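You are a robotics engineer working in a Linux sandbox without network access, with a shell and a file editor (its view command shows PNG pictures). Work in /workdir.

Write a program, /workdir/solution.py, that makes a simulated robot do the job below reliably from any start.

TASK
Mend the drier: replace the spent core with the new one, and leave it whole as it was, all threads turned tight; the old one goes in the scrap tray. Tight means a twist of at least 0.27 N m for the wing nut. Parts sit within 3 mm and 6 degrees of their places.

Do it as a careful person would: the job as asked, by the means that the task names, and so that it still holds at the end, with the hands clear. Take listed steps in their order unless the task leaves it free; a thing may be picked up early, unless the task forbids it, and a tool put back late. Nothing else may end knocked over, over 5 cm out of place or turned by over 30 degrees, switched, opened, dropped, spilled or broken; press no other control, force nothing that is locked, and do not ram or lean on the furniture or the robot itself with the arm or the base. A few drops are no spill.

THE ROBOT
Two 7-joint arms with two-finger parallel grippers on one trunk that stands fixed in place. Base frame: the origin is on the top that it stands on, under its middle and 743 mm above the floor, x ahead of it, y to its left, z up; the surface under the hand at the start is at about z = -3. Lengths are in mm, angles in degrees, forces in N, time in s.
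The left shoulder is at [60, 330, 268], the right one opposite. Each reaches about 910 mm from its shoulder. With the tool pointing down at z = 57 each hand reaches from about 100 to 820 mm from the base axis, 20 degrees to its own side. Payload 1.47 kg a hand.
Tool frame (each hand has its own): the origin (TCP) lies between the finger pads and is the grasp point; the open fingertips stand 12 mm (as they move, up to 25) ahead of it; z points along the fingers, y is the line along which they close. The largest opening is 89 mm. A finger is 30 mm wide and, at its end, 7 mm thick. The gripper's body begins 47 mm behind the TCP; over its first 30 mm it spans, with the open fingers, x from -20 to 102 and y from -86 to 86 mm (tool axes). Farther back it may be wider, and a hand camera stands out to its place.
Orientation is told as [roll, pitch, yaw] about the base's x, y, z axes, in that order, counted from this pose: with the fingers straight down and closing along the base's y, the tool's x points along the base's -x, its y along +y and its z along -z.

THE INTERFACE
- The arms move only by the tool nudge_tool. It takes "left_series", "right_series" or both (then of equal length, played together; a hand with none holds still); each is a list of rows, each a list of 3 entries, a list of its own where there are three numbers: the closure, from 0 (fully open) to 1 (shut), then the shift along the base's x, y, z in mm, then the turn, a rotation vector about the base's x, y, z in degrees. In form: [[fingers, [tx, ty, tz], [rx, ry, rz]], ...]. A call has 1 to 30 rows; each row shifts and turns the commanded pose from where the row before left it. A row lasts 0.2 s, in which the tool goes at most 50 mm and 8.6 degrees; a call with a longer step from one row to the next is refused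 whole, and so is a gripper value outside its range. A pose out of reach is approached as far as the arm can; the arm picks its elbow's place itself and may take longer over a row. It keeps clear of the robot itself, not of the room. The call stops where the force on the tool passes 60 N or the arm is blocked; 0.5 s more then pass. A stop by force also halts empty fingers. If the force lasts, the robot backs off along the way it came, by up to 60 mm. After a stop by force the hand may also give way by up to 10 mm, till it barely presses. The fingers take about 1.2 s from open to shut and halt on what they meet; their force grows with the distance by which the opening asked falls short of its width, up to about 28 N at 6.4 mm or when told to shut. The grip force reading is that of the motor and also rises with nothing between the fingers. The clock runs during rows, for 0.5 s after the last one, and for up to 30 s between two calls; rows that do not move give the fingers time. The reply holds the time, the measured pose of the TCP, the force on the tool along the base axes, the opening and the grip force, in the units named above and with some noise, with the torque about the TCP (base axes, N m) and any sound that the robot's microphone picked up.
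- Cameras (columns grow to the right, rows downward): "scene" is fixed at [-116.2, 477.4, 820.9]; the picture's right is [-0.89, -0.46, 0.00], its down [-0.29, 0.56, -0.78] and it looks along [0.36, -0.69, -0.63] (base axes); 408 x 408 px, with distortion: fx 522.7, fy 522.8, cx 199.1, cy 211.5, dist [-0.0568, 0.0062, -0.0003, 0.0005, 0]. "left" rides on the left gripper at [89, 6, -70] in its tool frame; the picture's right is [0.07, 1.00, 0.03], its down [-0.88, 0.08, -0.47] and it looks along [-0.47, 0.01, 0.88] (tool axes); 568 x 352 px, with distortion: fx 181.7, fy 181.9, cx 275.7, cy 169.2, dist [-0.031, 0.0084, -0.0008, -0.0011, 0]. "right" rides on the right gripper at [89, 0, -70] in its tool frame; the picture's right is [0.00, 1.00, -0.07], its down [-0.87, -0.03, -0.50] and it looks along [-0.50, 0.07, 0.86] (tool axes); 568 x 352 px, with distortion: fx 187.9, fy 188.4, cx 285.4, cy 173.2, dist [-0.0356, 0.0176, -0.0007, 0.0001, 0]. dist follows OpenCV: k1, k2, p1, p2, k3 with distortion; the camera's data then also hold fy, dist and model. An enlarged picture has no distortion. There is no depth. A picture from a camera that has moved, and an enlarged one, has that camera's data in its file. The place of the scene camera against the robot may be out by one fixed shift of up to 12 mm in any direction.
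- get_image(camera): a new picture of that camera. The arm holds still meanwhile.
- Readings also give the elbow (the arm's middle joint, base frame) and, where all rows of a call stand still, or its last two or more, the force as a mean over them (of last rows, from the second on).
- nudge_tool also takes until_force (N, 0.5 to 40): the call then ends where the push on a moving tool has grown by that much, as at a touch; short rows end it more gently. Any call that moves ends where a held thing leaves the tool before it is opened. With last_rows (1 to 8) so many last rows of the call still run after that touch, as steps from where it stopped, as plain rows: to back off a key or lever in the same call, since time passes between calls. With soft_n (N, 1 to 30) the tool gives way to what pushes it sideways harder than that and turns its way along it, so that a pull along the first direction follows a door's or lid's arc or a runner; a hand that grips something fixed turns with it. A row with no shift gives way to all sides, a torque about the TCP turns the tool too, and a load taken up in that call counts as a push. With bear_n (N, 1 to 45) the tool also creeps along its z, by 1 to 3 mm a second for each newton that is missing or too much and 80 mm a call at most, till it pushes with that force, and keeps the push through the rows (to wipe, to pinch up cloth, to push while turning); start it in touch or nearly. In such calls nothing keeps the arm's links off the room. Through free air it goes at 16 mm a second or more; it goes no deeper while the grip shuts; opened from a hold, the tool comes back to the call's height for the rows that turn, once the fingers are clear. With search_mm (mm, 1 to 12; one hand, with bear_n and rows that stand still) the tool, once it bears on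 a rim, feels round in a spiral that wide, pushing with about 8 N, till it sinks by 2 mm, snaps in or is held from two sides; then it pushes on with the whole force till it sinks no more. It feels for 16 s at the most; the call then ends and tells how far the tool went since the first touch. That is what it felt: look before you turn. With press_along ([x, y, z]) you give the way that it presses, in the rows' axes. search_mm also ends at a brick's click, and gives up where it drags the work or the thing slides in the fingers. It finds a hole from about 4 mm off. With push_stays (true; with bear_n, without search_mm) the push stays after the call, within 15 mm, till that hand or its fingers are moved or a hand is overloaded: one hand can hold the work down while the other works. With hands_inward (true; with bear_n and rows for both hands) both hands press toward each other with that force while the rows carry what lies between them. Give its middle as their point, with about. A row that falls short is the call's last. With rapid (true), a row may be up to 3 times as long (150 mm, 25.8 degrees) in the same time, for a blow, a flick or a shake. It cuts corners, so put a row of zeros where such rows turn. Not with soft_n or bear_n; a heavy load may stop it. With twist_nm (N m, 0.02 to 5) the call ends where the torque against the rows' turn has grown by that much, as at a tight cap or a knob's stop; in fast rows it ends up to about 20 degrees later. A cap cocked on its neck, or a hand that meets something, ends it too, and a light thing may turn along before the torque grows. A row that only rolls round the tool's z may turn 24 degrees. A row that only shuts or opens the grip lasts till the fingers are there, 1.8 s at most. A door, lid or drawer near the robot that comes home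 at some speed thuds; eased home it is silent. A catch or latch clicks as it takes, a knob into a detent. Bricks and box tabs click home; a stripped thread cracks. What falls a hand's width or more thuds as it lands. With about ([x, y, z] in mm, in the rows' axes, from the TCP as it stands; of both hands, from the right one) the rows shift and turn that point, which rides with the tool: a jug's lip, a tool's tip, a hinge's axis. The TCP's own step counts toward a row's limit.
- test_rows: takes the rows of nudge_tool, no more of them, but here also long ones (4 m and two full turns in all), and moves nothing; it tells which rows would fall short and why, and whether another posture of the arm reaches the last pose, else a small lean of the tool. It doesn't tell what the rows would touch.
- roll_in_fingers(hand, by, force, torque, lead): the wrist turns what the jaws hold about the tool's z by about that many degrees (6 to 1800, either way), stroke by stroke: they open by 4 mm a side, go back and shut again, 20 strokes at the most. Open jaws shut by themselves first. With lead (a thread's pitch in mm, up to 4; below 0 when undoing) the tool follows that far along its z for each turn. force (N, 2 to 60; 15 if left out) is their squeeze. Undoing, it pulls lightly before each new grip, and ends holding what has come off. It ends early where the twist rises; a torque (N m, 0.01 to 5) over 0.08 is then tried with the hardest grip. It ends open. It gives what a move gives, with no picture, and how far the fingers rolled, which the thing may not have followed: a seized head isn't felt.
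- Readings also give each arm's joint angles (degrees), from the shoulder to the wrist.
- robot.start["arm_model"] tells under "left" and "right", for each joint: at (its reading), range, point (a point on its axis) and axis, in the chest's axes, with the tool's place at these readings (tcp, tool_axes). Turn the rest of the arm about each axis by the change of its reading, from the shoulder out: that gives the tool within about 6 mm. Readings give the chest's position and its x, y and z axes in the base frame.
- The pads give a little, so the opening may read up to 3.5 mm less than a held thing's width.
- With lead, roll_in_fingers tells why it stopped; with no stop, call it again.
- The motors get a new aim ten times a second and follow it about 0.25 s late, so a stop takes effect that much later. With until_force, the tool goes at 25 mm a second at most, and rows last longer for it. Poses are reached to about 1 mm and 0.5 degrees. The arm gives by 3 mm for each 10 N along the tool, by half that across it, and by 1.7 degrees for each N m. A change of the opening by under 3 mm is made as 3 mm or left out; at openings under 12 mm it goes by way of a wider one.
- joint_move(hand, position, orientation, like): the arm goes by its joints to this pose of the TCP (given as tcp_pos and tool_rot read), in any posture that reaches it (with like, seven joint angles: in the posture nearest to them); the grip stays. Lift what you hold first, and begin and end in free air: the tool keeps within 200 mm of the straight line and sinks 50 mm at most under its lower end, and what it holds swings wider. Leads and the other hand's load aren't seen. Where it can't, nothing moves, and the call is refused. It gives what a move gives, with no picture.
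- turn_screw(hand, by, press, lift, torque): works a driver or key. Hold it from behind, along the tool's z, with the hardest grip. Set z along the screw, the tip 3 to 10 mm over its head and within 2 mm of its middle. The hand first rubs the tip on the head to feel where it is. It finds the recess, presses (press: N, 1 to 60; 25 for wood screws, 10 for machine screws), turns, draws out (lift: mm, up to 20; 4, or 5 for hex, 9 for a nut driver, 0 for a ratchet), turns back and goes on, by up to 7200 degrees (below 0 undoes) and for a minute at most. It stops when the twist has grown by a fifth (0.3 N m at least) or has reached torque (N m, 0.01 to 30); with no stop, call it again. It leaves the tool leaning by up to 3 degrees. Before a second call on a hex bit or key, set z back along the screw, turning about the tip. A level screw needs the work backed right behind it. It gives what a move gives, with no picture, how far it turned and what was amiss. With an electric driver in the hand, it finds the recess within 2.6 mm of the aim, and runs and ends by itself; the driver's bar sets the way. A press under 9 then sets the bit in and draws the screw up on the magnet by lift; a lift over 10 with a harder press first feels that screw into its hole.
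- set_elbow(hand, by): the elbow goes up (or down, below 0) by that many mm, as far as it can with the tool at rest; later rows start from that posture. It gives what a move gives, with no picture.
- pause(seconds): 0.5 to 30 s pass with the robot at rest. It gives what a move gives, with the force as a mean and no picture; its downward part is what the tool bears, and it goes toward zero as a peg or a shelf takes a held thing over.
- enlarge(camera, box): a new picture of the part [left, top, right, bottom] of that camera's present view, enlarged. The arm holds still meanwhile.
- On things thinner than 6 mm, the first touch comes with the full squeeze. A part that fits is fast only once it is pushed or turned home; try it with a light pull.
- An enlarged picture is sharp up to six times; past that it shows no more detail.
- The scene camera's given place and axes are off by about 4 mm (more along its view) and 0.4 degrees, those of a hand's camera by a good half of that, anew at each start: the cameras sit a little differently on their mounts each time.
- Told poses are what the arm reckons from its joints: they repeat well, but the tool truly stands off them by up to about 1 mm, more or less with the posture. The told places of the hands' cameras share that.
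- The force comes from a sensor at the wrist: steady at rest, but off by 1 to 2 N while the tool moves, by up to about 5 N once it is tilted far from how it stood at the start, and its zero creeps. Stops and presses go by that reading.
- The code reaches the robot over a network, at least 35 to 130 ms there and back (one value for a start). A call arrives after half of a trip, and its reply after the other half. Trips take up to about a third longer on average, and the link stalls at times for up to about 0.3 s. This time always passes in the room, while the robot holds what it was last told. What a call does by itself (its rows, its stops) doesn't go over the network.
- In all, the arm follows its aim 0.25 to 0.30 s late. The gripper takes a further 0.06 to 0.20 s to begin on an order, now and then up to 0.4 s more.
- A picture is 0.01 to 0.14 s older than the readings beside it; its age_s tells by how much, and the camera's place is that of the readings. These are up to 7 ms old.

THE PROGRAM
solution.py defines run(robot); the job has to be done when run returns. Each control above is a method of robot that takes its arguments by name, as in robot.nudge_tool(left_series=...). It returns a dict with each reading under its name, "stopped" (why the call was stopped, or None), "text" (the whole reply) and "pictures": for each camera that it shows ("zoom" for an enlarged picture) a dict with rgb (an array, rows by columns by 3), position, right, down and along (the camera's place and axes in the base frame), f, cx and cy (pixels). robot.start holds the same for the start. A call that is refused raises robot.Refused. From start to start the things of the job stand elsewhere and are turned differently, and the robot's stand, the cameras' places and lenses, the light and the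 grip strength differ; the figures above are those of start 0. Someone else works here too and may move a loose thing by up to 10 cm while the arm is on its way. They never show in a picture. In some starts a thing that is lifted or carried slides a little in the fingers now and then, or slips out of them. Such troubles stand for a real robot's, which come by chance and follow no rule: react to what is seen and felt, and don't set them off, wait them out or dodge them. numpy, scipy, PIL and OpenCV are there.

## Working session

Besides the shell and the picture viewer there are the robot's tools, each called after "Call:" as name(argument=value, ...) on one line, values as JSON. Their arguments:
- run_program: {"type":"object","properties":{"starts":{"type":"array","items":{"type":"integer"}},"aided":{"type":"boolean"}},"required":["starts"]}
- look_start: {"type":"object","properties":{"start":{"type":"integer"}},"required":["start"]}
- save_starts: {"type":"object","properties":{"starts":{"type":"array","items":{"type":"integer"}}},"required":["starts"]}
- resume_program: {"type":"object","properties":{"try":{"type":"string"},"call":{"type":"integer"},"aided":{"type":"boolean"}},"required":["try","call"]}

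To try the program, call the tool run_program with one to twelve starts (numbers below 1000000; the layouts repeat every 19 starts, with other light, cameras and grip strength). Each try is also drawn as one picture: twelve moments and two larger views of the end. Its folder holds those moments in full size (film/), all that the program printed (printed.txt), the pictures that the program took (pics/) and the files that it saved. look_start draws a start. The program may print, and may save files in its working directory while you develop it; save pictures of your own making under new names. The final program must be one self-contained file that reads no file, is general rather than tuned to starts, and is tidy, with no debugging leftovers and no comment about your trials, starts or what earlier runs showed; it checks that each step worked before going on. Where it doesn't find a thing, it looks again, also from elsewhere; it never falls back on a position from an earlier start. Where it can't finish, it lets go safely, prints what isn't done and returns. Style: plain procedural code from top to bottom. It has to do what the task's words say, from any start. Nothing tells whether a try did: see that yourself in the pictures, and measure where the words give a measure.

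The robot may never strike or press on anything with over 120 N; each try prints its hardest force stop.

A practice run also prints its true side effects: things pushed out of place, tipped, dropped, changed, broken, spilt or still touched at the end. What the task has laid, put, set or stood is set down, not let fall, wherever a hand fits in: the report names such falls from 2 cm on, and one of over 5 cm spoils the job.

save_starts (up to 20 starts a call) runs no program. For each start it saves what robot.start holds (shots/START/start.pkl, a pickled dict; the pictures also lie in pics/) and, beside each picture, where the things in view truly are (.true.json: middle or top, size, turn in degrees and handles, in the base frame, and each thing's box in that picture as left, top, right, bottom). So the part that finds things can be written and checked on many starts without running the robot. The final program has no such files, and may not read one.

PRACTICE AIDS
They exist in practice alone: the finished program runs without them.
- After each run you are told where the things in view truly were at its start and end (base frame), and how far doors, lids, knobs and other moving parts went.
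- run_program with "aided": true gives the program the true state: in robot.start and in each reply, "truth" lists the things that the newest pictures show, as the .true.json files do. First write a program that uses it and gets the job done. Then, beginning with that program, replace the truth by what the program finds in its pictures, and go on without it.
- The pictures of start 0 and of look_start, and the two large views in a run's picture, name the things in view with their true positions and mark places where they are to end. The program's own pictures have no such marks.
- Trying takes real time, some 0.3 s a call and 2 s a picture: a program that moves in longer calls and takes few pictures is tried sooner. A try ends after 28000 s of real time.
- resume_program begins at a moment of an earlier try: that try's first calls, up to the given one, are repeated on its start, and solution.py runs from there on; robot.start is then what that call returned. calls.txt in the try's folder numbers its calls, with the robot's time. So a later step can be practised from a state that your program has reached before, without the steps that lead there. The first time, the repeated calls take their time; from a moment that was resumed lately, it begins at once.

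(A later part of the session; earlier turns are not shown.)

View /tmp/a.png

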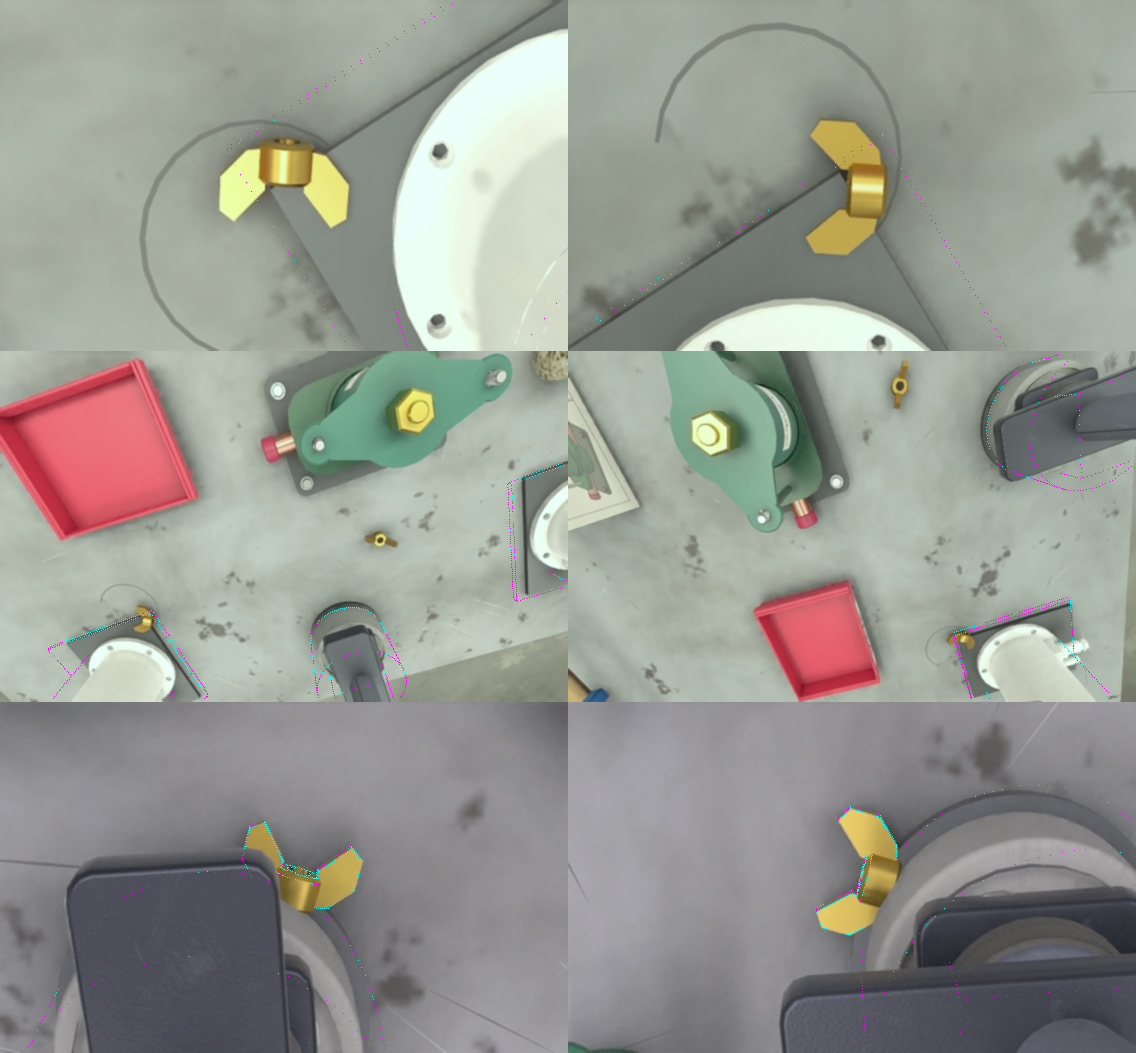

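```bash
cd /workdir && wc -l src/*.py && cat mk.sh && cat src/a_shapes.py
```

```text
  320 src/a_shapes.py
  333 src/b_vision.py
  377 src/c_motion.py
  211 src/d_survey.py
  442 src/e_handling.py
 1683 total
#!/bin/sh
# mk.sh [extra dev files] : builds solution.py
cd /workdir; cat src/*.py "$@" > solution.py; python3 -c "import ast;ast.parse(open('solution.py').read())"; wc -l solution.py
"""Replace the spent core of a filter drier.

The left hand does the work and its camera does the looking. Every thing is a set of convex
solids. The edges of these solids are fitted to the pictures, and the same solids keep the hand
clear of the things. Lengths are in mm and angles in degrees; a pose is a 4 x 4 matrix.
"""
from contextlib import suppress
from itertools import product
from types import SimpleNamespace

import cv2
import numpy as np
from numpy.linalg import inv, norm
from scipy.ndimage import maximum_filter1d
from scipy.spatial import ConvexHull, KDTree
from scipy.spatial.transform import Rotation

UP = np.array([0.0, 0.0, 1.0])
SHOULDER = np.array([60.0, 330.0])
WRIST_BACK, WRIST_ASIDE = 247.0, 76.0  # where the forearm ends, as seen from the TCP
WIDEST = 89.0
PAST_WINGS = 52.0  # the opening at which the fingers pass round a nut's wings
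HIGH = 360.0  # the hand is clear of the parts here, however they lie
TIGHT = 0.42  # N m
SURE = 0.08  # the least score of a fit that is believed
STATIONS = [(280, -40, 400), (200, -130, 400), (420, 60, 400), (380, -200, 420), (280, 160, 400)]

# The drier at its nominal size; heights count from the seat that core and shell stand on.
SEAT_HEIGHT = 43.0
ROD_SPREAD = 62.3
ROD_TOP = 130.0
FLANGE_TOP = 119.3
CORE_LENGTH = 86.4
PEG_LENGTH = 9.0
PITCH = 1.5

# Colours as (hue, tolerance of the hue, least saturation, most saturation).
GREEN = (145, 35, 0.3, 1)
RED = (355, 30, 0.55, 1)
BRASS = (43, 18, 0.55, 1)
CREAM = (43, 25, 0.16, 0.5)
BROWN = (28, 28, 0.22, 0.5)

work = SimpleNamespace()


class Mishap(Exception):
    """A step has gone wrong; the job goes on once the things have been looked at again."""


class Trouble(Exception):
    """The job cannot go on."""


# ---------------------------------------------------------------- geometry

def pose(at=(0, 0, 0), turn=(0, 0, 0)):
    matrix = np.eye(4)
    matrix[:3, :3] = cv2.Rodrigues(np.radians(turn))[0]
    matrix[:3, 3] = at
    return matrix


def yawed(angle):
    return pose(turn=UP * angle)


def raised(matrix, by):
    return pose(UP * by) @ matrix


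def apply(matrix, points):
    return points @ matrix[:3, :3].T + matrix[:3, 3]


def unit(vectors):
    return vectors / (norm(vectors, axis=-1, keepdims=True) + 1e-12)


def turn_of(matrix):
    return Rotation.from_matrix(matrix[:3, :3]).as_rotvec(degrees=True)


def tilt_of(matrix):
    return np.degrees(np.arccos(np.clip(matrix[2, 2], -1, 1)))


def bearing(vector):
    return np.degrees(np.arctan2(vector[1], vector[0]))


def wrapped(angle, period=360):
    return (angle + period / 2) % period - period / 2


def box(xs, ys, zs):
    return np.array(list(product(xs, ys, zs)), float)


def ring(radius, z, x=0.0, y=0.0, sides=24):
    angles = np.linspace(0, 2 * np.pi, sides + 1)
    return np.c_[x + radius * np.sin(angles), y + radius * np.cos(angles), np.full(sides + 1, z)]


def lathe(profile, x=0.0, y=0.0, sides=24):
    return np.vstack([ring(radius, z, x, y, sides)[:-1] for radius, z in profile])


def cylinder(radius, zs, x=0.0, y=0.0, sides=24):
    return lathe([(radius, z) for z in zs], x, y, sides)


def slab(half_x, half_y, corner, zs):
    centres = product((corner - half_x, half_x - corner), (corner - half_y, half_y - corner))
    return np.vstack([cylinder(corner, zs, x, y, 20) for x, y in centres])


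def planes_of(solid):
    return np.unique(ConvexHull(solid).equations.round(5), axis=0)


def distance(hulls, points):
    """How far each point lies at least from the nearest solid; below zero inside."""
    return np.min([(points @ hull[:, :3].T + hull[:, 3]).max(1) for hull in hulls], axis=0)


def hidden(hulls, points, eye):
    """Which points the solids hide from the eye."""
    rays = eye - points
    covered = np.zeros(len(points), bool)
    for hull in hulls:
        rate = rays @ hull[:, :3].T + 1e-9
        crossing = -(points @ hull[:, :3].T + hull[:, 3] + 0.05) / rate
        covered |= np.where(rate < 0, crossing, 0.004).max(1) < np.where(rate > 0, crossing, 1).min(1)
    return covered


def surface(solid, spacing):
    """Points all over a solid's faces."""
    points = []
    for corners in solid[ConvexHull(solid).simplices]:
        steps = int(norm(corners - np.roll(corners, 1, 0), axis=1).max() / spacing) + 1
        a, b = np.triu_indices(steps + 1)
        points.append(np.c_[a, b - a, steps - b] @ corners / steps)
    points = np.vstack([solid] + points)
    return points[np.unique((points / spacing).round(), axis=0, return_index=True)[1]]


def edge_samples(start, end, left, right, sharp, spacing):
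    """Rows of point, tangent, the normals of both faces, sharpness and weight along an edge."""
    length = norm(end - start) / spacing
    count = max(1, round(length))
    return [np.r_[start + share * (end - start), unit(end - start), left, right, sharp, length / count]
            for share in (np.arange(count) + 0.5) / count]


def make_shape(solids, spacing, lines=(), fillers=()):
    """Edge samples and surface points of convex solids.

    Lines are drawn on the faces, each as (points, normals); fillers take up room but show no edge.
    """
    edges = []
    for solid in solids:
        hull = ConvexHull(solid)
        normals = hull.equations[:, :3]
        for face, corner in product(range(len(normals)), range(3)):
            other = hull.neighbors[face, corner]
            flatness = normals[face] @ normals[other]
            if other > face and flatness < 0.9999:
                start, end = solid[np.delete(hull.simplices[face], corner)]
                edges += edge_samples(start, end, normals[face], normals[other], flatness < 0.92, spacing)
    solids = list(solids) + list(fillers)
    hulls, corners, samples = [planes_of(solid) for solid in solids], np.vstack(solids), np.array(edges)
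    samples = samples[sum(distance([hull], samples[:, :3]) < 0.1 for hull in hulls) < 2]
    for points, normals in lines:
        for start, end, normal in zip(points, points[1:], np.broadcast_to(normals, points.shape)):
            samples = np.vstack([samples] + edge_samples(start, end, normal, normal, True, spacing))
    centre = (corners.min(0) + corners.max(0)) / 2
    return SimpleNamespace(
        points=samples[:, :3], tangents=samples[:, 3:6], left=samples[:, 6:9], right=samples[:, 9:12],
        sharp=samples[:, 12] > 0, weights=samples[:, 13], hulls=hulls, corners=corners, centre=centre,
        radius=norm(corners - centre, axis=1).max(), outlines={},
        cloud=np.vstack([surface(solid, 2.5 * spacing) for solid in solids]))


# ---------------------------------------------------------------- the things and the hand

def nut_shape():
    """The wings lie along x."""
    wing = [(6.6, 2.1), (13.2, 3.9), (21, 12.3), (21, 22.9), (16.1, 26.2), (6.6, 15.4)]
    wings = [np.vstack([box([side * x], [-2.7, 2.7], [z]) for x, z in wing]) for side in (-1, 1)]
    hub = lathe([(9.1, 0), (8.9, 11.5), (7.7, 13.3)])
    return make_shape([hub] + wings, 0.8, [(ring(4.35, 13.3), UP), (ring(4.35, 0), -UP)])


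def shell_shape():
    """The ears lie along x; two flats of the hexagon face them."""
    flange = (113.4, FLANGE_TOP)
    hexagon = lathe([(13.6, FLANGE_TOP), (13.6, 145)], sides=6)
    solids = [cylinder(35.5, (0, flange[0]), sides=40), cylinder(36.4, flange, sides=40), hexagon,
              cylinder(6.4, (145, 151.5))]
    lines = [(ring(32.5, 0), -UP)]
    for side in (-1, 1):
        solids.append(cylinder(13.7, flange, side * ROD_SPREAD))
        solids.append(np.vstack([box([side * 24], [-24.3, 24.3], flange), box([side * 62], [-11.2, 11.2], flange)]))
        lines.append((ring(4.7, FLANGE_TOP, side * ROD_SPREAD), UP))
        arc = np.radians(np.r_[-43.5:43.5:13j, 43.5:-43.5:13j, -43.5])
        outward = np.c_[np.sin(arc), side * np.cos(arc), 0 * arc]
        label = 35.8 * outward + np.outer([48.1] * 13 + [81.4] * 13 + [48.1], UP)
        lines.append((label, outward))
    return make_shape(solids, 2, lines)


def core_shape():
    body = cylinder(26.6, (0.2, CORE_LENGTH - 0.6), sides=32)
    return make_shape([body], 1.5, [(ring(11.7, CORE_LENGTH), UP), (ring(11.7, 0), -UP)])


def plate_shape():
    """A disc with the peg below and the spring above."""
    solids = [cylinder(10.5, (0, PEG_LENGTH)), cylinder(25.7, (PEG_LENGTH, 12.8), sides=32), cylinder(14, (12.8, 32))]
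    return make_shape(solids, 1, [(ring(11.3, 32), UP)])


def base_shape():
    """The rods and the pipes lie along x."""
    solids = [slab(92.4, 65.3, 13.7, (-SEAT_HEIGHT, -39.6)), slab(77.7, 43.6, 27, (-9, -0.5)),
              cylinder(41.4, (-0.5, 8.3), sides=40), lathe([(10.5, 8.3), (8.6, 17)])]
    for side in (-1, 1):
        solids.append(lathe([(4.05, -0.5), (4.05, 128.6), (3, ROD_TOP)], side * ROD_SPREAD, sides=20))
        along_x = pose((0, 0, -22.7), (0, side * 90, 0))
        solids += [apply(along_x, cylinder(12.7, (96.8, 111.4))), apply(along_x, cylinder(11, (30, 96.8)))]
    return make_shape(solids, 2, [(ring(37.9, 8.3, sides=40), UP)], [cylinder(36, (-39.6, -9))])


def tray_shape():
    walls = [box([side * 75, side * 71], [-71, 71], [0, 35]) for side in (-1, 1)]
    walls += [box([-75, 75], [side * 75, side * 71], [0, 35]) for side in (-1, 1)]
    floor = box([-70.5, 70.5], [-70.5, 70.5], [4.2])[[0, 1, 3, 2, 0]]
    return make_shape(walls, 2.5, [(floor, UP)], [box([-70, 70], [-70, 70], [0, 4])])


def leaflet_shape():
    """A folded card that stands like a tent, its ridge along x; the hand keeps well off the ridge."""
    foot = box([-209, 209], [-96, 96], [0])
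    shape = make_shape([np.vstack([foot, box([-209, 209], [53], [264])])], 4)
    shape.cloud = surface(np.vstack([foot, box([-220, 220], [40, 60], [280])]), 8)
    return shape


def finger_advance(opening):
    """How far the linkage has carried the fingers forward at this opening."""
    return np.sqrt(55 ** 2 - (opening / 2 - 9.03) ** 2) - 42.04


def finger_poses(opening):
    return [yawed(angle) @ pose((0, opening / 2, finger_advance(opening))) for angle in (0, 180)]


def finger_shape():
    """Pad, plate and rib; y counts outward from the pad's face."""
    solids = []
    for half, tip, corner, ys in (14.6, 10.6, 2.5, (0, 1.95)), (15.9, 11.3, 3, (1.95, 6.9)), (7.8, 4.9, 7.3, (6.9, 13.9)):
        solids.append(slab(half, 20, corner, ys)[:, [0, 2, 1]] + UP * (tip - 20))
    link = np.vstack([box([-10, 10], [12], [-60, -25]), box([-10, 10], [45], [-75, -45])])
    return make_shape(solids, 1.5, fillers=[box([-17, 17], [-1, 18], [-60, -24]), link])


def hand_solids(opening):
    """The room that hand and wrist take up, in the tool's frame."""
    face, tip, elbow = opening / 2, finger_advance(opening), 53 + 0.39 * opening
    solids = []
    for side in np.array([1, 1, 1]), np.array([1, -1, 1]):
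        solids += [side * box([-16, 16], [face, face + 7], [tip - 30, tip + 11.3]),
                   side * box([-8, 8], [face, face + 14], [tip - 30, tip + 5]),
                   side * box([-17, 17], [face, face + 18], [tip - 45, tip - 24]),
                   side * np.vstack([box([-10, 10], [face + 14], [-80, tip - 22]), box([-10, 10], [elbow], [-80, -35])])]
    camera = box([-10, 22], [-18, 18], [-32, 8]) + work.mount[:3, 3]
    return solids + [np.vstack([box([-23, 23], [-52, 52], [-47]), box([-38, 38], [-52, 52], [-155, -85])]),
                     np.vstack([camera, box([25], [-12, 12], [-100, -65])]),
                     box([-56, 0], [-25, 25], [-122, -83]),
                     cylinder(48, (-300, -155), sides=8)]


def trunk_shape():
    """The arms' pedestals, the parked right shoulder and the foot of the camera mast, in the base frame."""
    solids = [cylinder(51, (0, 105), -5), box([-110, 28], [-31, 31], [105, 138]), box([-62, -15], [-22, 22], [138, 330]),
              cylinder(52, (225, 330), 10, -305)]
    solids += [cylinder(66, (0, top), 60, y) for y, top in ((-330, 330), (330, 230))]
    return make_shape(solids, 3.2)


def make_thing(name, shape, colour=None, fallen=(), period=180):
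    """Fallen are the ways it can lie, as (tilt, roll); period is the yaw after which it looks the same."""
    thing = SimpleNamespace(name=name, shape=shape, colour=colour, rests=[(0, 0), *fallen], period=period,
                            size=np.ones(3), pose=None, clues=[], in_doubt=True, set_down=False)
    work.things.append(thing)
    return thing


def sized(thing, at=None):
    """The matrix that takes a thing's shape into the room."""
    return (thing.pose if at is None else at) @ np.diag([*thing.size, 1])


def middle(thing, at=None):
    return apply(sized(thing, at), thing.shape.centre)


def lowest(thing, at=None):
    return apply(sized(thing, at), thing.shape.corners)[:, 2].min()


def highest(thing):
    return apply(sized(thing), thing.shape.corners)[:, 2].max()


def others(*things):
    """All further things whose places are known."""
    return [other for other in work.things if other.pose is not None and all(other is not thing for thing in things)]
```

```bash
cd /workdir && cat src/b_vision.py
```

```text
# ---------------------------------------------------------------- seeing

def camera_pose(picture):
    matrix = pose(picture["position"])
    matrix[:3, :3] = Rotation.from_matrix(np.c_[picture["right"], picture["down"], picture["along"]]).as_matrix()
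    return matrix


def lens_of(picture):
    return SimpleNamespace(focal=np.array([picture["f"], picture.get("fy", picture["f"])]),
                           centre=np.array([picture["cx"], picture["cy"]]),
                           dist=picture.get("dist"), size=np.array(picture["rgb"].shape[1::-1]))


def project(lens, points):
    """Pixels of points that are given in the camera's frame."""
    flat = points[..., :2] / np.maximum(points[..., 2:], 5)
    if lens.dist is not None:
        k1, k2, p1, p2, k3 = lens.dist
        r2 = np.minimum((flat ** 2).sum(-1, keepdims=True), 4.5)
        flat = flat * (1 + r2 * (k1 + r2 * (k2 + r2 * k3)) + 2 * flat @ [[p2], [p1]]) + r2 * [p2, p1]
    return lens.centre + lens.focal * flat


def in_picture(lens, pixels):
    return ((pixels > 3) & (pixels < lens.size - 4)).all(-1)


def make_view(picture, opening, gain=1):
    """A picture with the tool's pose, the fingers in it and the pixels that the hand leaves free."""
    tool = camera_pose(picture) @ inv(work.told_mount)
    view = SimpleNamespace(tool=tool, lens=lens_of(picture), maps={},
                           image=cv2.GaussianBlur(np.float32(gain * picture["rgb"]), (0, 0), 0.8),
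                           free=np.ones(picture["rgb"].shape[:2], np.uint8))
    view.fingers = [SimpleNamespace(shape=work.finger, size=np.ones(3), pose=tool @ at) for at in finger_poses(opening)]
    for solid in hand_solids(opening)[:9]:
        pixels = project(view.lens, apply(inv(work.mount), solid)).astype(np.int32)
        cv2.fillConvexPoly(view.free, cv2.convexHull(pixels), 0)
    return view


def to_camera(view):
    return inv(view.tool @ work.mount)


def outline(shape, eye):
    """Numbers of the edge samples that show from the eye, which is given in the shape's frame."""
    rays = eye - shape.points
    left, right = (rays * shape.left).sum(1) > 0, (rays * shape.right).sum(1) > 0
    chosen = np.flatnonzero((left != right) | (shape.sharp & left))
    return chosen[~hidden(shape.hulls, shape.points[chosen], eye)]


def in_sight(view, points, things):
    """Which points of the room are in the picture and not behind one of the things."""
    eye = (view.tool @ work.mount)[:3, 3]
    seen = in_picture(view.lens, project(view.lens, apply(to_camera(view), points)))
    for thing in things:
        off_ray = norm(np.cross(unit(points - eye), middle(thing) - eye), axis=1)
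        near = np.flatnonzero(seen & (off_ray < thing.shape.radius * thing.size.max()))
        if len(near):
            back = inv(sized(thing))
            seen[near] = ~hidden(thing.shape.hulls, apply(back, points[near]), apply(back, eye))
    return seen


def edge_pixels(view, matrix, points, tangents):
    """Pixels of edge samples and the edges' normals in the picture."""
    pixels = project(view.lens, apply(matrix, points))
    along = unit(project(view.lens, apply(matrix, points + 0.05 * tangents)) - pixels)
    return pixels, along[:, ::-1] * [-1, 1]


def match_edges(view, thing, reach):
    """For each visible edge sample, the likeliest edge of the picture within reach pixels."""
    shape, matrix = thing.shape, to_camera(view) @ sized(thing)
    chosen = outline(shape, inv(matrix)[:3, 3])
    in_front = [other for other in others() + view.fingers if other is not thing]
    chosen = chosen[in_sight(view, apply(sized(thing), shape.points[chosen]), in_front)]
    if len(chosen) < 5:
        return None
    pixels, normals = edge_pixels(view, matrix, shape.points[chosen], shape.tangents[chosen])
    offsets = np.arange(-reach - 1, reach + 1.1, 0.5)
    profile = 0
    for aside in (-3, -1.5, 0, 1.5, 3):
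        grid = (pixels + aside * normals[:, ::-1] * [-1, 1])[:, None] + normals[:, None] * offsets[:, None]
        profile += cv2.remap(view.image, grid.astype(np.float32), None, cv2.INTER_LINEAR, borderMode=cv2.BORDER_REPLICATE)
    slope = norm(profile[:, 2:] - profile[:, :-2], axis=2) / 5
    before, here, after, offsets = slope[:, :-2], slope[:, 1:-1], slope[:, 2:], offsets[2:-2]
    peak = (here > before) & (here >= after)
    best = np.arange(len(chosen)), (peak * here / (here + 10) * np.exp(-(offsets / reach) ** 2)).argmax(1)
    between = 0.25 * (before - after)[best] / np.minimum((before - 2 * here + after)[best], -1e-6)
    found = pixels + normals * (offsets[best[1]] + np.clip(between, -0.25, 0.25))[:, None]
    return SimpleNamespace(view=view, thing=thing, points=shape.points[chosen], normals=normals, found=found,
                           weights=shape.weights[chosen], trust=(peak * here ** 2 / (here ** 2 + 25))[best])


def misses(matches):
    return np.concatenate([
        ((project(m.view.lens, apply(to_camera(m.view) @ sized(m.thing), m.points)) - m.found) * m.normals).sum(1)
        for m in matches])


def adjust(pairs, place, spreads, reaches):
    """Bring things onto the edges in views, given as pairs; returns the share of the edges that fit.

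    place(numbers) sets the poses; the numbers are expected at zero, give or take their spreads.
    """
    numbers, prior = np.zeros(len(spreads)), np.diag(8 / np.square(spreads))
    for reach in reaches:
        place(numbers)
        matches = [match for match in (match_edges(view, thing, reach) for view, thing in pairs) if match]
        if not matches:
            return 0.0
        weights = np.concatenate([match.weights for match in matches])
        trust = np.concatenate([match.trust for match in matches])
        miss, rates = misses(matches), []
        for nudge in 1e-3 * np.eye(len(numbers)):
            place(numbers + nudge)
            rates.append((misses(matches) - miss) / 1e-3)
        rates, step = np.array(rates), 0 * numbers
        for _ in range(6):
            pull = rates * weights * trust / (1 + ((miss + step @ rates) * 3 / reach) ** 2) ** 2
            step = -np.linalg.solve(pull @ rates.T + prior, pull @ miss + prior @ numbers)
        numbers += step
    place(numbers)
    return weights[(abs(miss + step @ rates) < 1.3) & (trust > 0.25)].sum() / (weights.sum() + 5)


def fit(thing, views, spreads=(10, 10, 10, 10, 10, 10), reaches=(8, 6, 4, 3, 2.5), axes=np.eye(4)):
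    """Refine a thing's pose; spreads are for shifts along the axes and for turns round them."""
    pivot = axes.copy()
    pivot[:3, 3] = middle(thing)
    start = inv(pivot) @ thing.pose

    def place(numbers):
        thing.pose = pivot @ pose(numbers[:3], numbers[3:]) @ start

    return adjust([(view, thing) for view in views], place, spreads, reaches)


def fit_with_size(thing, views, stretches, reaches=(10, 8, 6, 4, 3, 2.5)):
    """Refine place, yaw and size of a thing on the table; each stretch is a way in which it may grow."""
    start, size = thing.pose, thing.size

    def place(numbers):
        thing.pose = start @ pose(numbers[:3], UP * numbers[3])
        thing.size = size + numbers[4:] @ np.array(stretches) / 100

    return adjust([(view, thing) for view in views], place, [20, 20, 1.5, 10] + [5] * len(stretches), reaches)


def edge_maps(view, shrink):
    """For eight directions, how well an edge runs that way near each pixel of the shrunk picture."""
    if shrink not in view.maps:
        image = cv2.resize(view.image, None, fx=1 / shrink, fy=1 / shrink, interpolation=cv2.INTER_AREA)
        slope = (cv2.Sobel(image, -1, 1, 0) + 1j * cv2.Sobel(image, -1, 0, 1)) / 8
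        doubled = (slope ** 2).sum(2) / ((abs(slope) ** 2).sum(2) + 12)
        maps = np.array([np.maximum((doubled * np.exp(-0.25j * np.pi * k)).real, 0) ** 2 for k in range(8)], np.float32)
        view.maps[shrink] = np.array([cv2.GaussianBlur(one, (0, 0), 0.8) for one in maps - maps.mean(0)])
    return view.maps[shrink]


def colour_map(view, colour):
    """How much each pixel looks like the colour, the table counting as grey; no colour means grey."""
    if colour not in view.maps:
        hue, saturation, value = cv2.split(cv2.cvtColor(view.image / work.grey, cv2.COLOR_RGB2HSV))
        if colour is None:
            like = np.clip(2 - saturation / 0.14, 0, 1)
        else:
            like = np.clip(3 - 2 * abs(wrapped(hue - colour[0])) / colour[1], 0, 1)
            like *= np.clip(2 * saturation / colour[2] - 0.7, 0, 1) * np.clip(1 + 8 * (colour[3] - saturation), 0, 1)
            like *= value > 0.15
        view.maps[colour] = cv2.GaussianBlur(like, (0, 0), 1)
    return view.maps[colour]


def sketch(shape, eye):
    """A few edge samples that stand for the outline as seen from about there."""
    key = (*(7 * unit(eye - shape.centre)).round(), round(3 * np.log(norm(eye - shape.centre))))
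    if key not in shape.outlines:
        chosen = outline(shape, eye)
        lengths = np.cumsum(np.r_[0, shape.weights[chosen]])
        picks = np.searchsorted(lengths, (np.arange(64) + 0.5) / 64 * lengths[-1]) - 1
        shape.outlines[key] = chosen[picks] if len(chosen) else chosen
    return shape.outlines[key]


def likeness(thing, views, at, shifts=np.zeros((1, 3)), grain=1.5):
    """How well edges and colour bear out the thing at a pose under each shift; grain is the slack in mm."""
    shape, edges, colours, seen = thing.shape, 0, 0, np.full(len(shifts), 24.0)
    for view in views:
        matrix = to_camera(view) @ sized(thing, at)
        depth = apply(matrix, shape.centre)[2]
        if depth < 40:
            continue
        chosen = sketch(shape, inv(matrix)[:3, 3])
        points, inward = shape.points[chosen], -unit(shape.left[chosen] + shape.right[chosen])
        pixels, normals = edge_pixels(view, matrix, points, shape.tangents[chosen])
        inward = project(view.lens, apply(matrix, points + 2 * inward)) - pixels
        way = (np.arctan2(normals[:, 1], normals[:, 0]) * 8 / np.pi).round().astype(int) % 8
        pixels = project(view.lens, apply(matrix, points) + (shifts @ to_camera(view)[:3, :3].T)[:, None])
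        inside = in_picture(view.lens, pixels)
        column, row = np.clip(pixels + 0.5 + inward, 0, view.lens.size - 1).astype(int).transpose(2, 0, 1)
        inside &= view.free[row, column] > 0
        colours += (colour_map(view, thing.colour)[row, column] * inside).sum(1)
        shrink = int(np.clip(round(grain * view.lens.focal[0] / depth / 2.5), 1, 8))
        maps = edge_maps(view, shrink)
        last = np.array(maps.shape[:0:-1]) - 1
        column, row = np.clip((pixels + 0.5) / shrink, 0, last).astype(int).transpose(2, 0, 1)
        edges += (maps[way, row, column] * inside).sum(1)
        seen += np.where(inside.any(1), 0.7 * inside.sum(1) + 0.3 * len(chosen), 0)
    return edges / seen * (0.15 + np.minimum(1.3 * colours / seen, 0.85))


def search(thing, views, starts, span, rises=(0,)):
    """Shift each start pose level by up to span and up by the rises; returns (likeness, pose), the best first."""
    grain = max(2.0, thing.shape.radius / 16)
    steps = grain * np.arange(-np.ceil(span / grain), np.ceil(span / grain) + 1)
    shifts, found = box(steps, steps, rises), []
    for start in starts:
        scores = likeness(thing, views, start, shifts, grain)
        found.append((scores.max(), pose(shifts[scores.argmax()]) @ start))
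    return best_first(found)


def best_first(entries):
    return sorted(entries, key=lambda entry: -entry[0])


def spun(thing, at):
    """The thing turned round its own axis into each pose that looks different."""
    return [at @ yawed(yaw) for yaw in range(0, thing.period, 10)]


def nearest_twin(thing, at, other):
    """Of the poses that look the same, the one that is turned least from the other pose."""
    return at @ yawed(thing.period * round(turn_of(inv(at) @ other)[2] / thing.period))


def resting(thing, turn, place, floor):
    """The pose of a thing that is turned so and lies with its middle over the place."""
    at = pose(np.r_[place[:2] - middle(thing, turn)[:2], 0]) @ turn
    return raised(at, floor - lowest(thing, at))


def rest_poses(thing, rests, place, floor):
    """The thing in each of the rests and at each yaw that looks different."""
    poses = []
    for tilt, roll in rests:
        turn, period = pose(turn=(tilt, 0, 0)) @ yawed(roll), 360 if tilt % 180 else thing.period
        poses += [resting(thing, yawed(yaw) @ turn, place, floor) for yaw in range(0, period, 10)]
    return poses


def any_poses(thing, place):
    """The thing turned in all ways, with its middle at the place."""
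    turns = [yawed(yaw) @ pose(turn=(tilt, 0, 0)) @ yawed(roll)
             for tilt in range(10, 180, 16)
             for yaw in np.arange(0, 360, 16 / np.sin(np.radians(tilt)))
             for roll in range(0, thing.period, 18)]
    return [pose(place - middle(thing, turn)) @ turn for turn in turns]


def table_grid(xs, ys, height=0.0, step=8):
    return box(np.arange(*xs, step), np.arange(*ys, step), [work.table + height])


def outside(places, things):
    """How far each place lies at least outside all the things."""
    return np.min([distance(thing.shape.hulls, apply(inv(sized(thing)), places)) for thing in things]
                  + [np.full(len(places), np.inf)], axis=0)


def votes_at(places, views, maps, things):
    """The mean of the views' maps at each place that the things leave in sight."""
    votes, seen = 0, 0.5
    for view, values in zip(views, maps):
        pixels = project(view.lens, apply(to_camera(view), places))
        column, line = np.clip(pixels, 0, view.lens.size - 1).astype(int).T
        sight = in_sight(view, places, things) & (view.free[line, column] > 0)
        votes, seen = votes + sight * values[line, column], seen + sight
    return votes / seen


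def likely_spots(thing, views, spots, height, count):
    """Those of the spots over which, at that height, the views show most of the thing's colour."""
    spots, maps = spots[outside(spots + height * UP, others(thing)) > min(0.4 * height, 15)], []
    for view in views:
        like = colour_map(view, thing.colour)
        if thing.colour is None:
            like = like * edge_maps(view, 1).max(0)
        blur = 0.25 * thing.shape.radius * view.lens.focal[0] / (view.tool[2, 3] + 70 - work.table - height)
        maps.append(np.sqrt(cv2.GaussianBlur(like * view.free, (0, 0), blur)))
    votes, chosen = votes_at(spots + height * UP, views, maps, others(thing)), []
    while len(chosen) < count and votes.max() > 0.1:
        chosen.append(spots[votes.argmax()])
        votes[norm(spots - chosen[-1], axis=1) < 15 + 0.4 * thing.shape.radius] = 0
    return chosen


def sweep(thing, views, rests, spots, count):
    """Search the spots for a thing that rests on them; returns (likeness, pose) for the likely ones."""
    height = np.mean([middle(thing, at)[2] for at in rest_poses(thing, rests, np.zeros(3), 0)])
    return best_first(search(thing, views, rest_poses(thing, rests, spot, spot[2]), 12 + 0.25 * thing.shape.radius)[0]
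                      for spot in likely_spots(thing, views, spots, height, count))


def plausible(thing):
    """Whether a thing lies above the table, and not inside the drier's base, the tray's walls or its own twin."""
    cloud, twins = apply(sized(thing), thing.shape.cloud), [twin for twin in others(thing) if twin.shape is thing.shape]
    walls = [apply(sized(other), other.shape.cloud) for other in others(thing) if other is work.tray]
    return (lowest(thing) > work.table - 8 and outside(cloud, [work.base]).min() > -8
            and all(outside(wall, [thing]).min() > -8 for wall in walls)
            and all(norm(middle(twin) - middle(thing)) > 14 for twin in twins))


def identify(thing, views, starts, span, rises=(0,)):
    """Fit a thing from the likeliest of the start poses; returns how well the views bear it out, or zero."""
    before, size, tried = thing.pose, thing.size, []
    results = [(SURE, before, size)]
    for _, start in search(thing, views, starts, span, rises)[:max(4, len(starts) // 4)]:
        turns = [norm(turn_of(inv(other) @ nearest_twin(thing, start, other))) for other in tried]
        if len(tried) < 8 and min(turns + [180]) > 15:
            tried.append(start)
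            thing.pose, thing.size = start, size
            share = fit_with_size(thing, views, np.eye(3)) if thing is work.tray else fit(thing, views)
            score = share * likeness(thing, views, thing.pose)[0] * plausible(thing)
            results.append((score, nearest_twin(thing, thing.pose, before), thing.size))
    score, thing.pose, thing.size = best_first(results)[0]
    return score if score > SURE else 0.0
```

```bash
cd /workdir && cat src/c_motion.py
```

```text
# ---------------------------------------------------------------- moving

def note(reading):
    """Take over the left arm's readings; returns why the call was stopped, if it was."""
    turn = Rotation.from_euler("xyz", reading["left_tool_rot"], degrees=True).as_rotvec(degrees=True)
    work.tool = pose(reading["left_tcp_pos"], turn) @ pose(turn=(0, 180, 0))
    work.opening, work.wrist = reading["left_gripper_width"], reading["left_joint angles"][6]
    work.twist, work.reading = reading["left_ft_torque"][2], reading
    if work.held:
        work.held.pose = work.tool @ work.grip
    return reading.get("stopped")


def row(shift=(0, 0, 0), turn=(0, 0, 0)):
    return [work.closure, [float(x) for x in shift], [float(x) for x in turn]]


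def play(rows, **options):
    """Play any number of rows; returns why they were stopped, if they were."""
    for first in range(0, len(rows), 30):
        opening, thing = work.opening, work.held
        stopped = note(work.robot.nudge_tool(left_series=rows[first:first + 30], **options))
        if thing and work.opening < opening - 3:
            note(work.robot.pause(seconds=2))
            if work.opening < 2:
                thing.clues.append(thing.pose)
                thing.pose = None
                let_go()
            raise Mishap(f"the {thing.name} has slipped")
        if stopped:
            return stopped
    return None


def jaw_row(opening):
    work.closure = float(np.clip(1 - opening / WIDEST, 0, 1))
    return row()


def set_jaws(opening):
    if abs(opening - WIDEST * (1 - work.closure)) > 1 or opening > work.opening + 3:
        play([jaw_row(opening)])


def let_go():
    work.held = None
    play([jaw_row(max(work.opening + 12, 26))])


def pointing_down(at, yaw, lean=(0, 0, 0)):
    return pose(at, lean) @ yawed(yaw) @ pose(turn=(0, 180, 0))


def lean_of(tool):
    return unit(np.cross(-UP, tool[:3, 2])) * (180 - tilt_of(tool))


def yaw_of(tool):
    return bearing(-(pose(turn=-lean_of(tool)) @ tool)[:3, 0])


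def wrist_at(tool):
    """The last joint's angle at a pose, reckoned from its present one."""
    swing = bearing(tool[:2, 3] - SHOULDER) - bearing(work.tool[:2, 3] - SHOULDER)
    return wrapped(work.wrist + yaw_of(tool) - yaw_of(work.tool) - swing)


def between(start, end, stride, angle):
    """Poses on the straight way to the end, turning the way round that the wrist allows."""
    shift, lean = end[:3, 3] - start[:3, 3], lean_of(end) - lean_of(start)
    turn = wrist_at(end) - wrist_at(start) + bearing(end[:2, 3] - SHOULDER) - bearing(start[:2, 3] - SHOULDER)
    count = int(max(norm(shift) / stride, (abs(turn) + norm(lean)) / angle)) + 1
    return [pointing_down(start[:3, 3] + share * shift, yaw_of(start) + share * turn, lean_of(start) + share * lean)
            for share in np.arange(1, count + 1) / count]


def steps_through(corners, stride, angle):
    steps = [work.tool]
    for corner in corners:
        if not np.allclose(corner, steps[-1], atol=1e-6):
            steps += between(steps[-1], corner, stride, angle)
    return steps


def rows_through(corners, stride=40, angle=8):
    steps = steps_through(corners, stride, angle)
    return [row((step - last)[:3, 3], turn_of(step @ inv(last))) for last, step in zip(steps, steps[1:])] or [row()]


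def past_edge(points):
    """How far the points lie beyond the table's far edge, where other furniture begins."""
    return points[:, :2] @ work.edge[:2] - work.edge[2]


def in_reach(corners):
    """Whether the arm can follow the corners with the hand over its own table."""
    hand = np.vstack(hand_solids(WIDEST))
    if max(past_edge(apply(step, hand)).max() for step in steps_through(corners, 40, 15)[1:] + corners) > -12:
        return False
    try:
        return "every row is in reach" in work.robot.test_rows(left_series=rows_through(corners, 150, 40))["text"]
    except work.robot.Refused:
        return False


def spin_rows(angle, rise=0.0, pace=23):
    """Rows that roll the tool round its own axis, anticlockwise as seen from above."""
    count = int(abs(angle) / pace) + 1
    return [row(UP * rise / count, UP * angle / count)] * count


def feel_to(target, force):
    """Go slowly to the target; returns why the hand stopped on the way, if it did."""
    return play(rows_through([target], 5, 2), until_force=force)


def settle_on(target):
    """Take out what is left between the tool and a target close by."""
    for _ in range(3):
        if norm(target[:2, 3] - work.tool[:2, 3]) < 0.5 and norm(turn_of(target @ inv(work.tool))) < 0.4:
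            return
        play(rows_through([target], 10, 4))


# ---------------------------------------------------------------- keeping clear

def cells_of(points):
    return tuple(np.clip((points[:, :2] + [300, 900]) / 2, 0, [649, 899]).round().astype(int).T)


def room_round(*left_out):
    """The known things as a tree of points, and as maps of their heights with a narrow and a wide margin."""
    cloud = np.vstack([apply(sized(thing), thing.shape.cloud) for thing in others(*left_out)])
    heights = np.full((650, 900), work.table, np.float32)
    np.maximum.at(heights, cells_of(cloud), cloud[:, 2])
    narrow, wide = (cv2.dilate(heights, cv2.getStructuringElement(cv2.MORPH_ELLIPSE, (size, size))) for size in (5, 15))
    return SimpleNamespace(tree=KDTree(cloud, balanced_tree=False), narrow=narrow, wide=wide)


def depth(heights, points):
    """How far the points reach under the map of heights."""
    return (heights[cells_of(points)] - points[:, 2]).max()


def hand_cloud(opening):
    opening = 2 * round(min(opening, WIDEST) / 2)
    if opening not in work.hand_clouds:
        work.hand_clouds[opening] = np.vstack([surface(solid, 7) for solid in hand_solids(opening)])
    return work.hand_clouds[opening]


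def outward(tool):
    return unit(np.r_[tool[:2, 3] - SHOULDER, 0])


def arm_cloud(tool, opening):
    """Points on the hand, and on the end of the forearm, which joins the wrist from the elbow's side."""
    axis, to_elbow = tool[:3, 2], unit(0.6 * UP - outward(tool))
    joint = tool[:3, 3] - WRIST_BACK * axis + WRIST_ASIDE * unit(to_elbow - (to_elbow @ axis) * axis)
    balls = [joint + length * to_elbow + 58 * work.ball for length in (0, 50, 100)]
    return np.vstack([apply(tool, hand_cloud(opening))] + balls)


def hand_level(tool, opening):
    """The highest table over which the hand has room; only its fingertips may touch."""
    cloud = hand_cloud(opening)
    return (apply(tool, cloud)[:, 2] + np.where(cloud[:, 2] > -25, 2.5, -8)).min()


def ceiling(tool):
    """About how high the arm can lift the tool where it is."""
    wrist = apply(tool, -WRIST_BACK * UP)
    spare = 620 ** 2 - (norm(wrist[:2] - SHOULDER) - WRIST_ASIDE) ** 2
    return tool[2, 3] + 268 + np.sign(spare) * np.sqrt(abs(spare)) - wrist[2]


def way_in(room, tool, opening):
    """Poses back along the tool's axis, up to the first one from which the way up is free."""
    poses = [tool]
    while len(poses) < 16 and depth(room.narrow, apply(poses[-1], hand_cloud(opening))) > 3:
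        poses.append(poses[-1] @ pose(-8 * UP))
    return poses


def crowding(room, tool, opening):
    """What it costs to bring the hand to a pose; endless where there is no room."""
    if tool[:3, 2] @ outward(tool) > 0.6 or hand_level(tool, opening) < work.table or tool[2, 3] > ceiling(tool):
        return np.inf
    cost = 0.0
    for step in way_in(room, tool, opening):
        points = arm_cloud(raised(step, 3), opening)
        gaps = room.tree.query(points, distance_upper_bound=30)[0]
        if gaps.min() < 4 or past_edge(points).max() > -18:
            return np.inf
        cost += 4 * sum(np.sqrt((gaps < margin).sum()) for margin in (8, 16, 30))
    return cost


def wrist_cost(tool):
    wrist = wrist_at(tool)
    return np.inf if abs(wrist) > 171 else abs(wrist - work.wrist) / 12 + max(0, abs(wrist) - 140) / 2


def arch(room, start, end):
    """The corners of a taut way over the room: low with a part in the hand, and high without."""
    steps = [start] + between(start, end, 10, 6)
    load = apply(sized(work.held, work.grip), work.held.shape.cloud) if work.held else np.zeros((1, 3))
    needs = [step[2, 3] + 18 + depth(room.wide, np.vstack([arm_cloud(step, work.opening), apply(step, load)]))
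             for step in steps]
    levels = np.maximum(maximum_filter1d(needs, 3), [step[2, 3] for step in steps])
    if not work.held:
        wish = max(*needs, end[2, 3], work.table + 190 * (norm((end - start)[:2, 3]) > 120))
        levels = np.maximum(levels, np.linspace(min(wish, ceiling(start)), min(wish, ceiling(end)), len(steps)))
    bends = [0]
    while bends[-1] < len(steps) - 1:
        ahead = np.arange(len(steps) - 1, bends[-1], -1)
        bends.append(ahead[((levels[ahead] - levels[bends[-1]] - 2) / (ahead - bends[-1])).argmax()])
    return [raised(steps[bend], levels[bend] - steps[bend][2, 3]) for bend in bends]


def route(target):
    """The corners of the way to a target: out, across and in. A part may go round a rod rather than over it."""
    room = room_round(work.held)
    start, end = (way_in(room, tool, work.opening)[-1] for tool in (work.tool, target))
    ways = [arch(room, start, end)]
    for side in (-1, 1) if work.held else ():
        steps = between(start, end, 10, 6)
        gate = steps[len(steps) // 2]
        gate[:3, 3] = *apply(seat(), np.array([0, 100 * side, 0]))[:2], min(start[2, 3], end[2, 3])
        ways.append(arch(room, start, gate) + arch(room, gate, end))
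    paths = [np.array(way)[:, :3, 3] for way in ways]
    costs = [path[:, 2].max() + 0.3 * norm(np.diff(path[:, :2], axis=0), axis=1).sum() for path in paths]
    return [start, *ways[np.argmin(costs)], end, target]


def follow(corners):
    stopped = play(rows_through(corners, 22 if work.held else 42))
    if stopped:
        raise Mishap("the hand was " + stopped)


def travel(target):
    """Go to the target over whatever is in the way, with a look before a long way down."""
    corners = route(target)
    if corners[-3][2, 3] - 40 > target[2, 3] and target[2, 3] < work.table + 180:
        follow(corners[:-2])
        watch_for_moved_things()
        corners = corners[-2:]
    follow(corners)
    if norm(target[:3, 3] - work.tool[:3, 3]) > 12:
        raise Mishap("the hand has fallen short of its target")


def best_in_reach(options, corners_of):
    """Of (cost, ...) options, the cheapest one whose corners the arm can follow."""
    for option in sorted(options, key=lambda option: option[0])[:150]:
        if option[0] < np.inf and in_reach(corners_of(option)):
            return option
    return None


def straighten_arm():
    """In free air, take out the sideways lean that the elbow gathers over many moves."""
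    joints = work.reading["left_joint angles"]
    if abs(joints[2]) > 20 and abs(work.wrist) < 142:
        upright = [-float(bearing(outward(work.tool))), joints[1], 0, joints[3], 0, joints[5], joints[6]]
        with suppress(work.robot.Refused):
            note(work.robot.joint_move(hand="left", position=work.reading["left_tcp_pos"],
                                       orientation=work.reading["left_tool_rot"], like=upright))


def withdraw():
    """Take the hand high up over the table and set it upright."""
    tools = [pointing_down(at, yaw) for at in STATIONS for yaw in range(0, 360, 30)]
    best = best_in_reach([(norm(tool[:3, 3] - work.tool[:3, 3]) + wrist_cost(tool), tool) for tool in tools],
                         lambda option: route(option[1]))
    travel(best[1] if best else raised(work.tool, 150))


def ease_arm():
    """Leave a leaning or stretched posture, from which few ways lead on."""
    if norm(lean_of(work.tool)) > 10 or ceiling(work.tool) < work.table + 300:
        withdraw()


def park_right_arm():
    """Take the right arm up and out to its side."""
    rise = max(0.0, 470 - work.robot.start["right_tcp_pos"][2])
    note(work.robot.nudge_tool(right_series=[[0, [0, 0, rise / 8], [0, 0, 0]]] * 8))
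    for place in [440, -715, 440], [400, -660, 470], [420, -560, 470]:
        with suppress(work.robot.Refused):
            if not note(work.robot.joint_move(hand="right", position=place, orientation=[0, 0, -45],
                                              like=[120, -10, -165, 85, -3, 85, -90])):
                return
    raise Trouble("the right arm cannot make room")


# ---------------------------------------------------------------- looking

def wide_view():
    return make_view(work.robot.get_image(camera="left")["pictures"]["left"], work.opening)


def close_view(point, radius):
    """An enlarged picture of a ball round the point."""
    spot = apply(inv(work.tool @ work.told_mount), point)
    size = work.lens.size
    half = size * np.clip(radius * work.lens.focal[0] * norm(spot) / spot[2] ** 2 / size[1], 1 / 11, 1 / 2)
    centre = np.clip(project(work.lens, spot), half, size - half)
    corners = [int(x) for x in np.r_[centre - half, centre + half]]
    return make_view(work.robot.enlarge(camera="left", box=corners)["pictures"]["zoom"], work.opening, work.gain)


def view_of(thing, slack=15):
    return close_view(middle(thing), max(0.85 * thing.shape.radius * thing.size[0], 28) + slack)


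def look_round(at, take=lambda: [wide_view()]):
    """Views from one place in four directions."""
    side = 1 if work.wrist > 0 else -1
    first = pointing_down(at, 135 * side - wrist_at(pointing_down(at, 0)))
    if not in_reach(route(first) + [first @ yawed(270 * side)]):
        return []
    travel(first)
    set_jaws(WIDEST)
    views = take()
    for _ in range(3):
        play(spin_rows(-90 * side))
        views += take()
    straighten_arm()
    return views


def share_in_sight(tool, thing):
    """How much of a thing the other things leave in sight from that pose of the tool."""
    probes = apply(sized(thing), thing.shape.cloud[::len(thing.shape.cloud) // 30])
    return in_sight(SimpleNamespace(tool=tool, lens=work.lens), probes, others(thing)).mean()


def views_from_above(thing, slack=15, least=0.0):
    """Two close views of a thing from sides that lie well apart, with the hand at least that high."""
    room, centre, views, options = room_round(), middle(thing), [], []
    least = max(least, highest(thing) + 65, work.table + 115)
    lean = np.interp(norm(centre[:2] - SHOULDER), (110, 240, 600, 750), (-30, 0, 0, 30))
    for yaw, height, back in product(range(0, 360, 30), (0, 65, 155), (-70, 0, 80)):
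        tool = pointing_down(centre, yaw, lean * np.cross(outward(pose(centre)), UP))
        tool = tool @ pose((back, 0, centre[2] - least - height))
        sight = share_in_sight(tool, thing)
        if sight > 0.3:
            options.append((crowding(room, tool, WIDEST) + height / 4 + abs(back) / 2 - 150 * sight, tool, yaw))
    for _ in range(2):
        best = best_in_reach([(cost + wrist_cost(tool), tool, yaw) for cost, tool, yaw in options],
                             lambda option: route(option[1]))
        if best:
            travel(best[1])
            set_jaws(WIDEST)
            views.append(view_of(thing, slack))
            ease_arm()
            straighten_arm()
            options = [option for option in options if abs(wrapped(option[2] - best[2])) > 75]
    return views


def watch_for_moved_things():
    """See that nobody has moved one of the tall things on the table round the hand."""
    near = [thing for thing in (work.tray, work.fresh, work.shell)
            if not thing.in_doubt and thing.pose[2, 3] < work.table + 8 and norm((thing.pose - work.tool)[:2, 3]) < 300]
    views = [wide_view()] if near else []
    for thing in near:
        before, starts = thing.pose, spun(thing, thing.pose)
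        (there, _), (anywhere, at) = search(thing, views, starts, 8)[0], search(thing, views, starts, 110)[0]
        if (anywhere > 1.6 * there and identify(thing, views, [at], 4)
                and norm((thing.pose - before)[:2, 3]) > 12 and share_in_sight(work.tool, thing) > 0.5):
            raise Mishap(f"the {thing.name} has been moved")
        thing.pose = before
```

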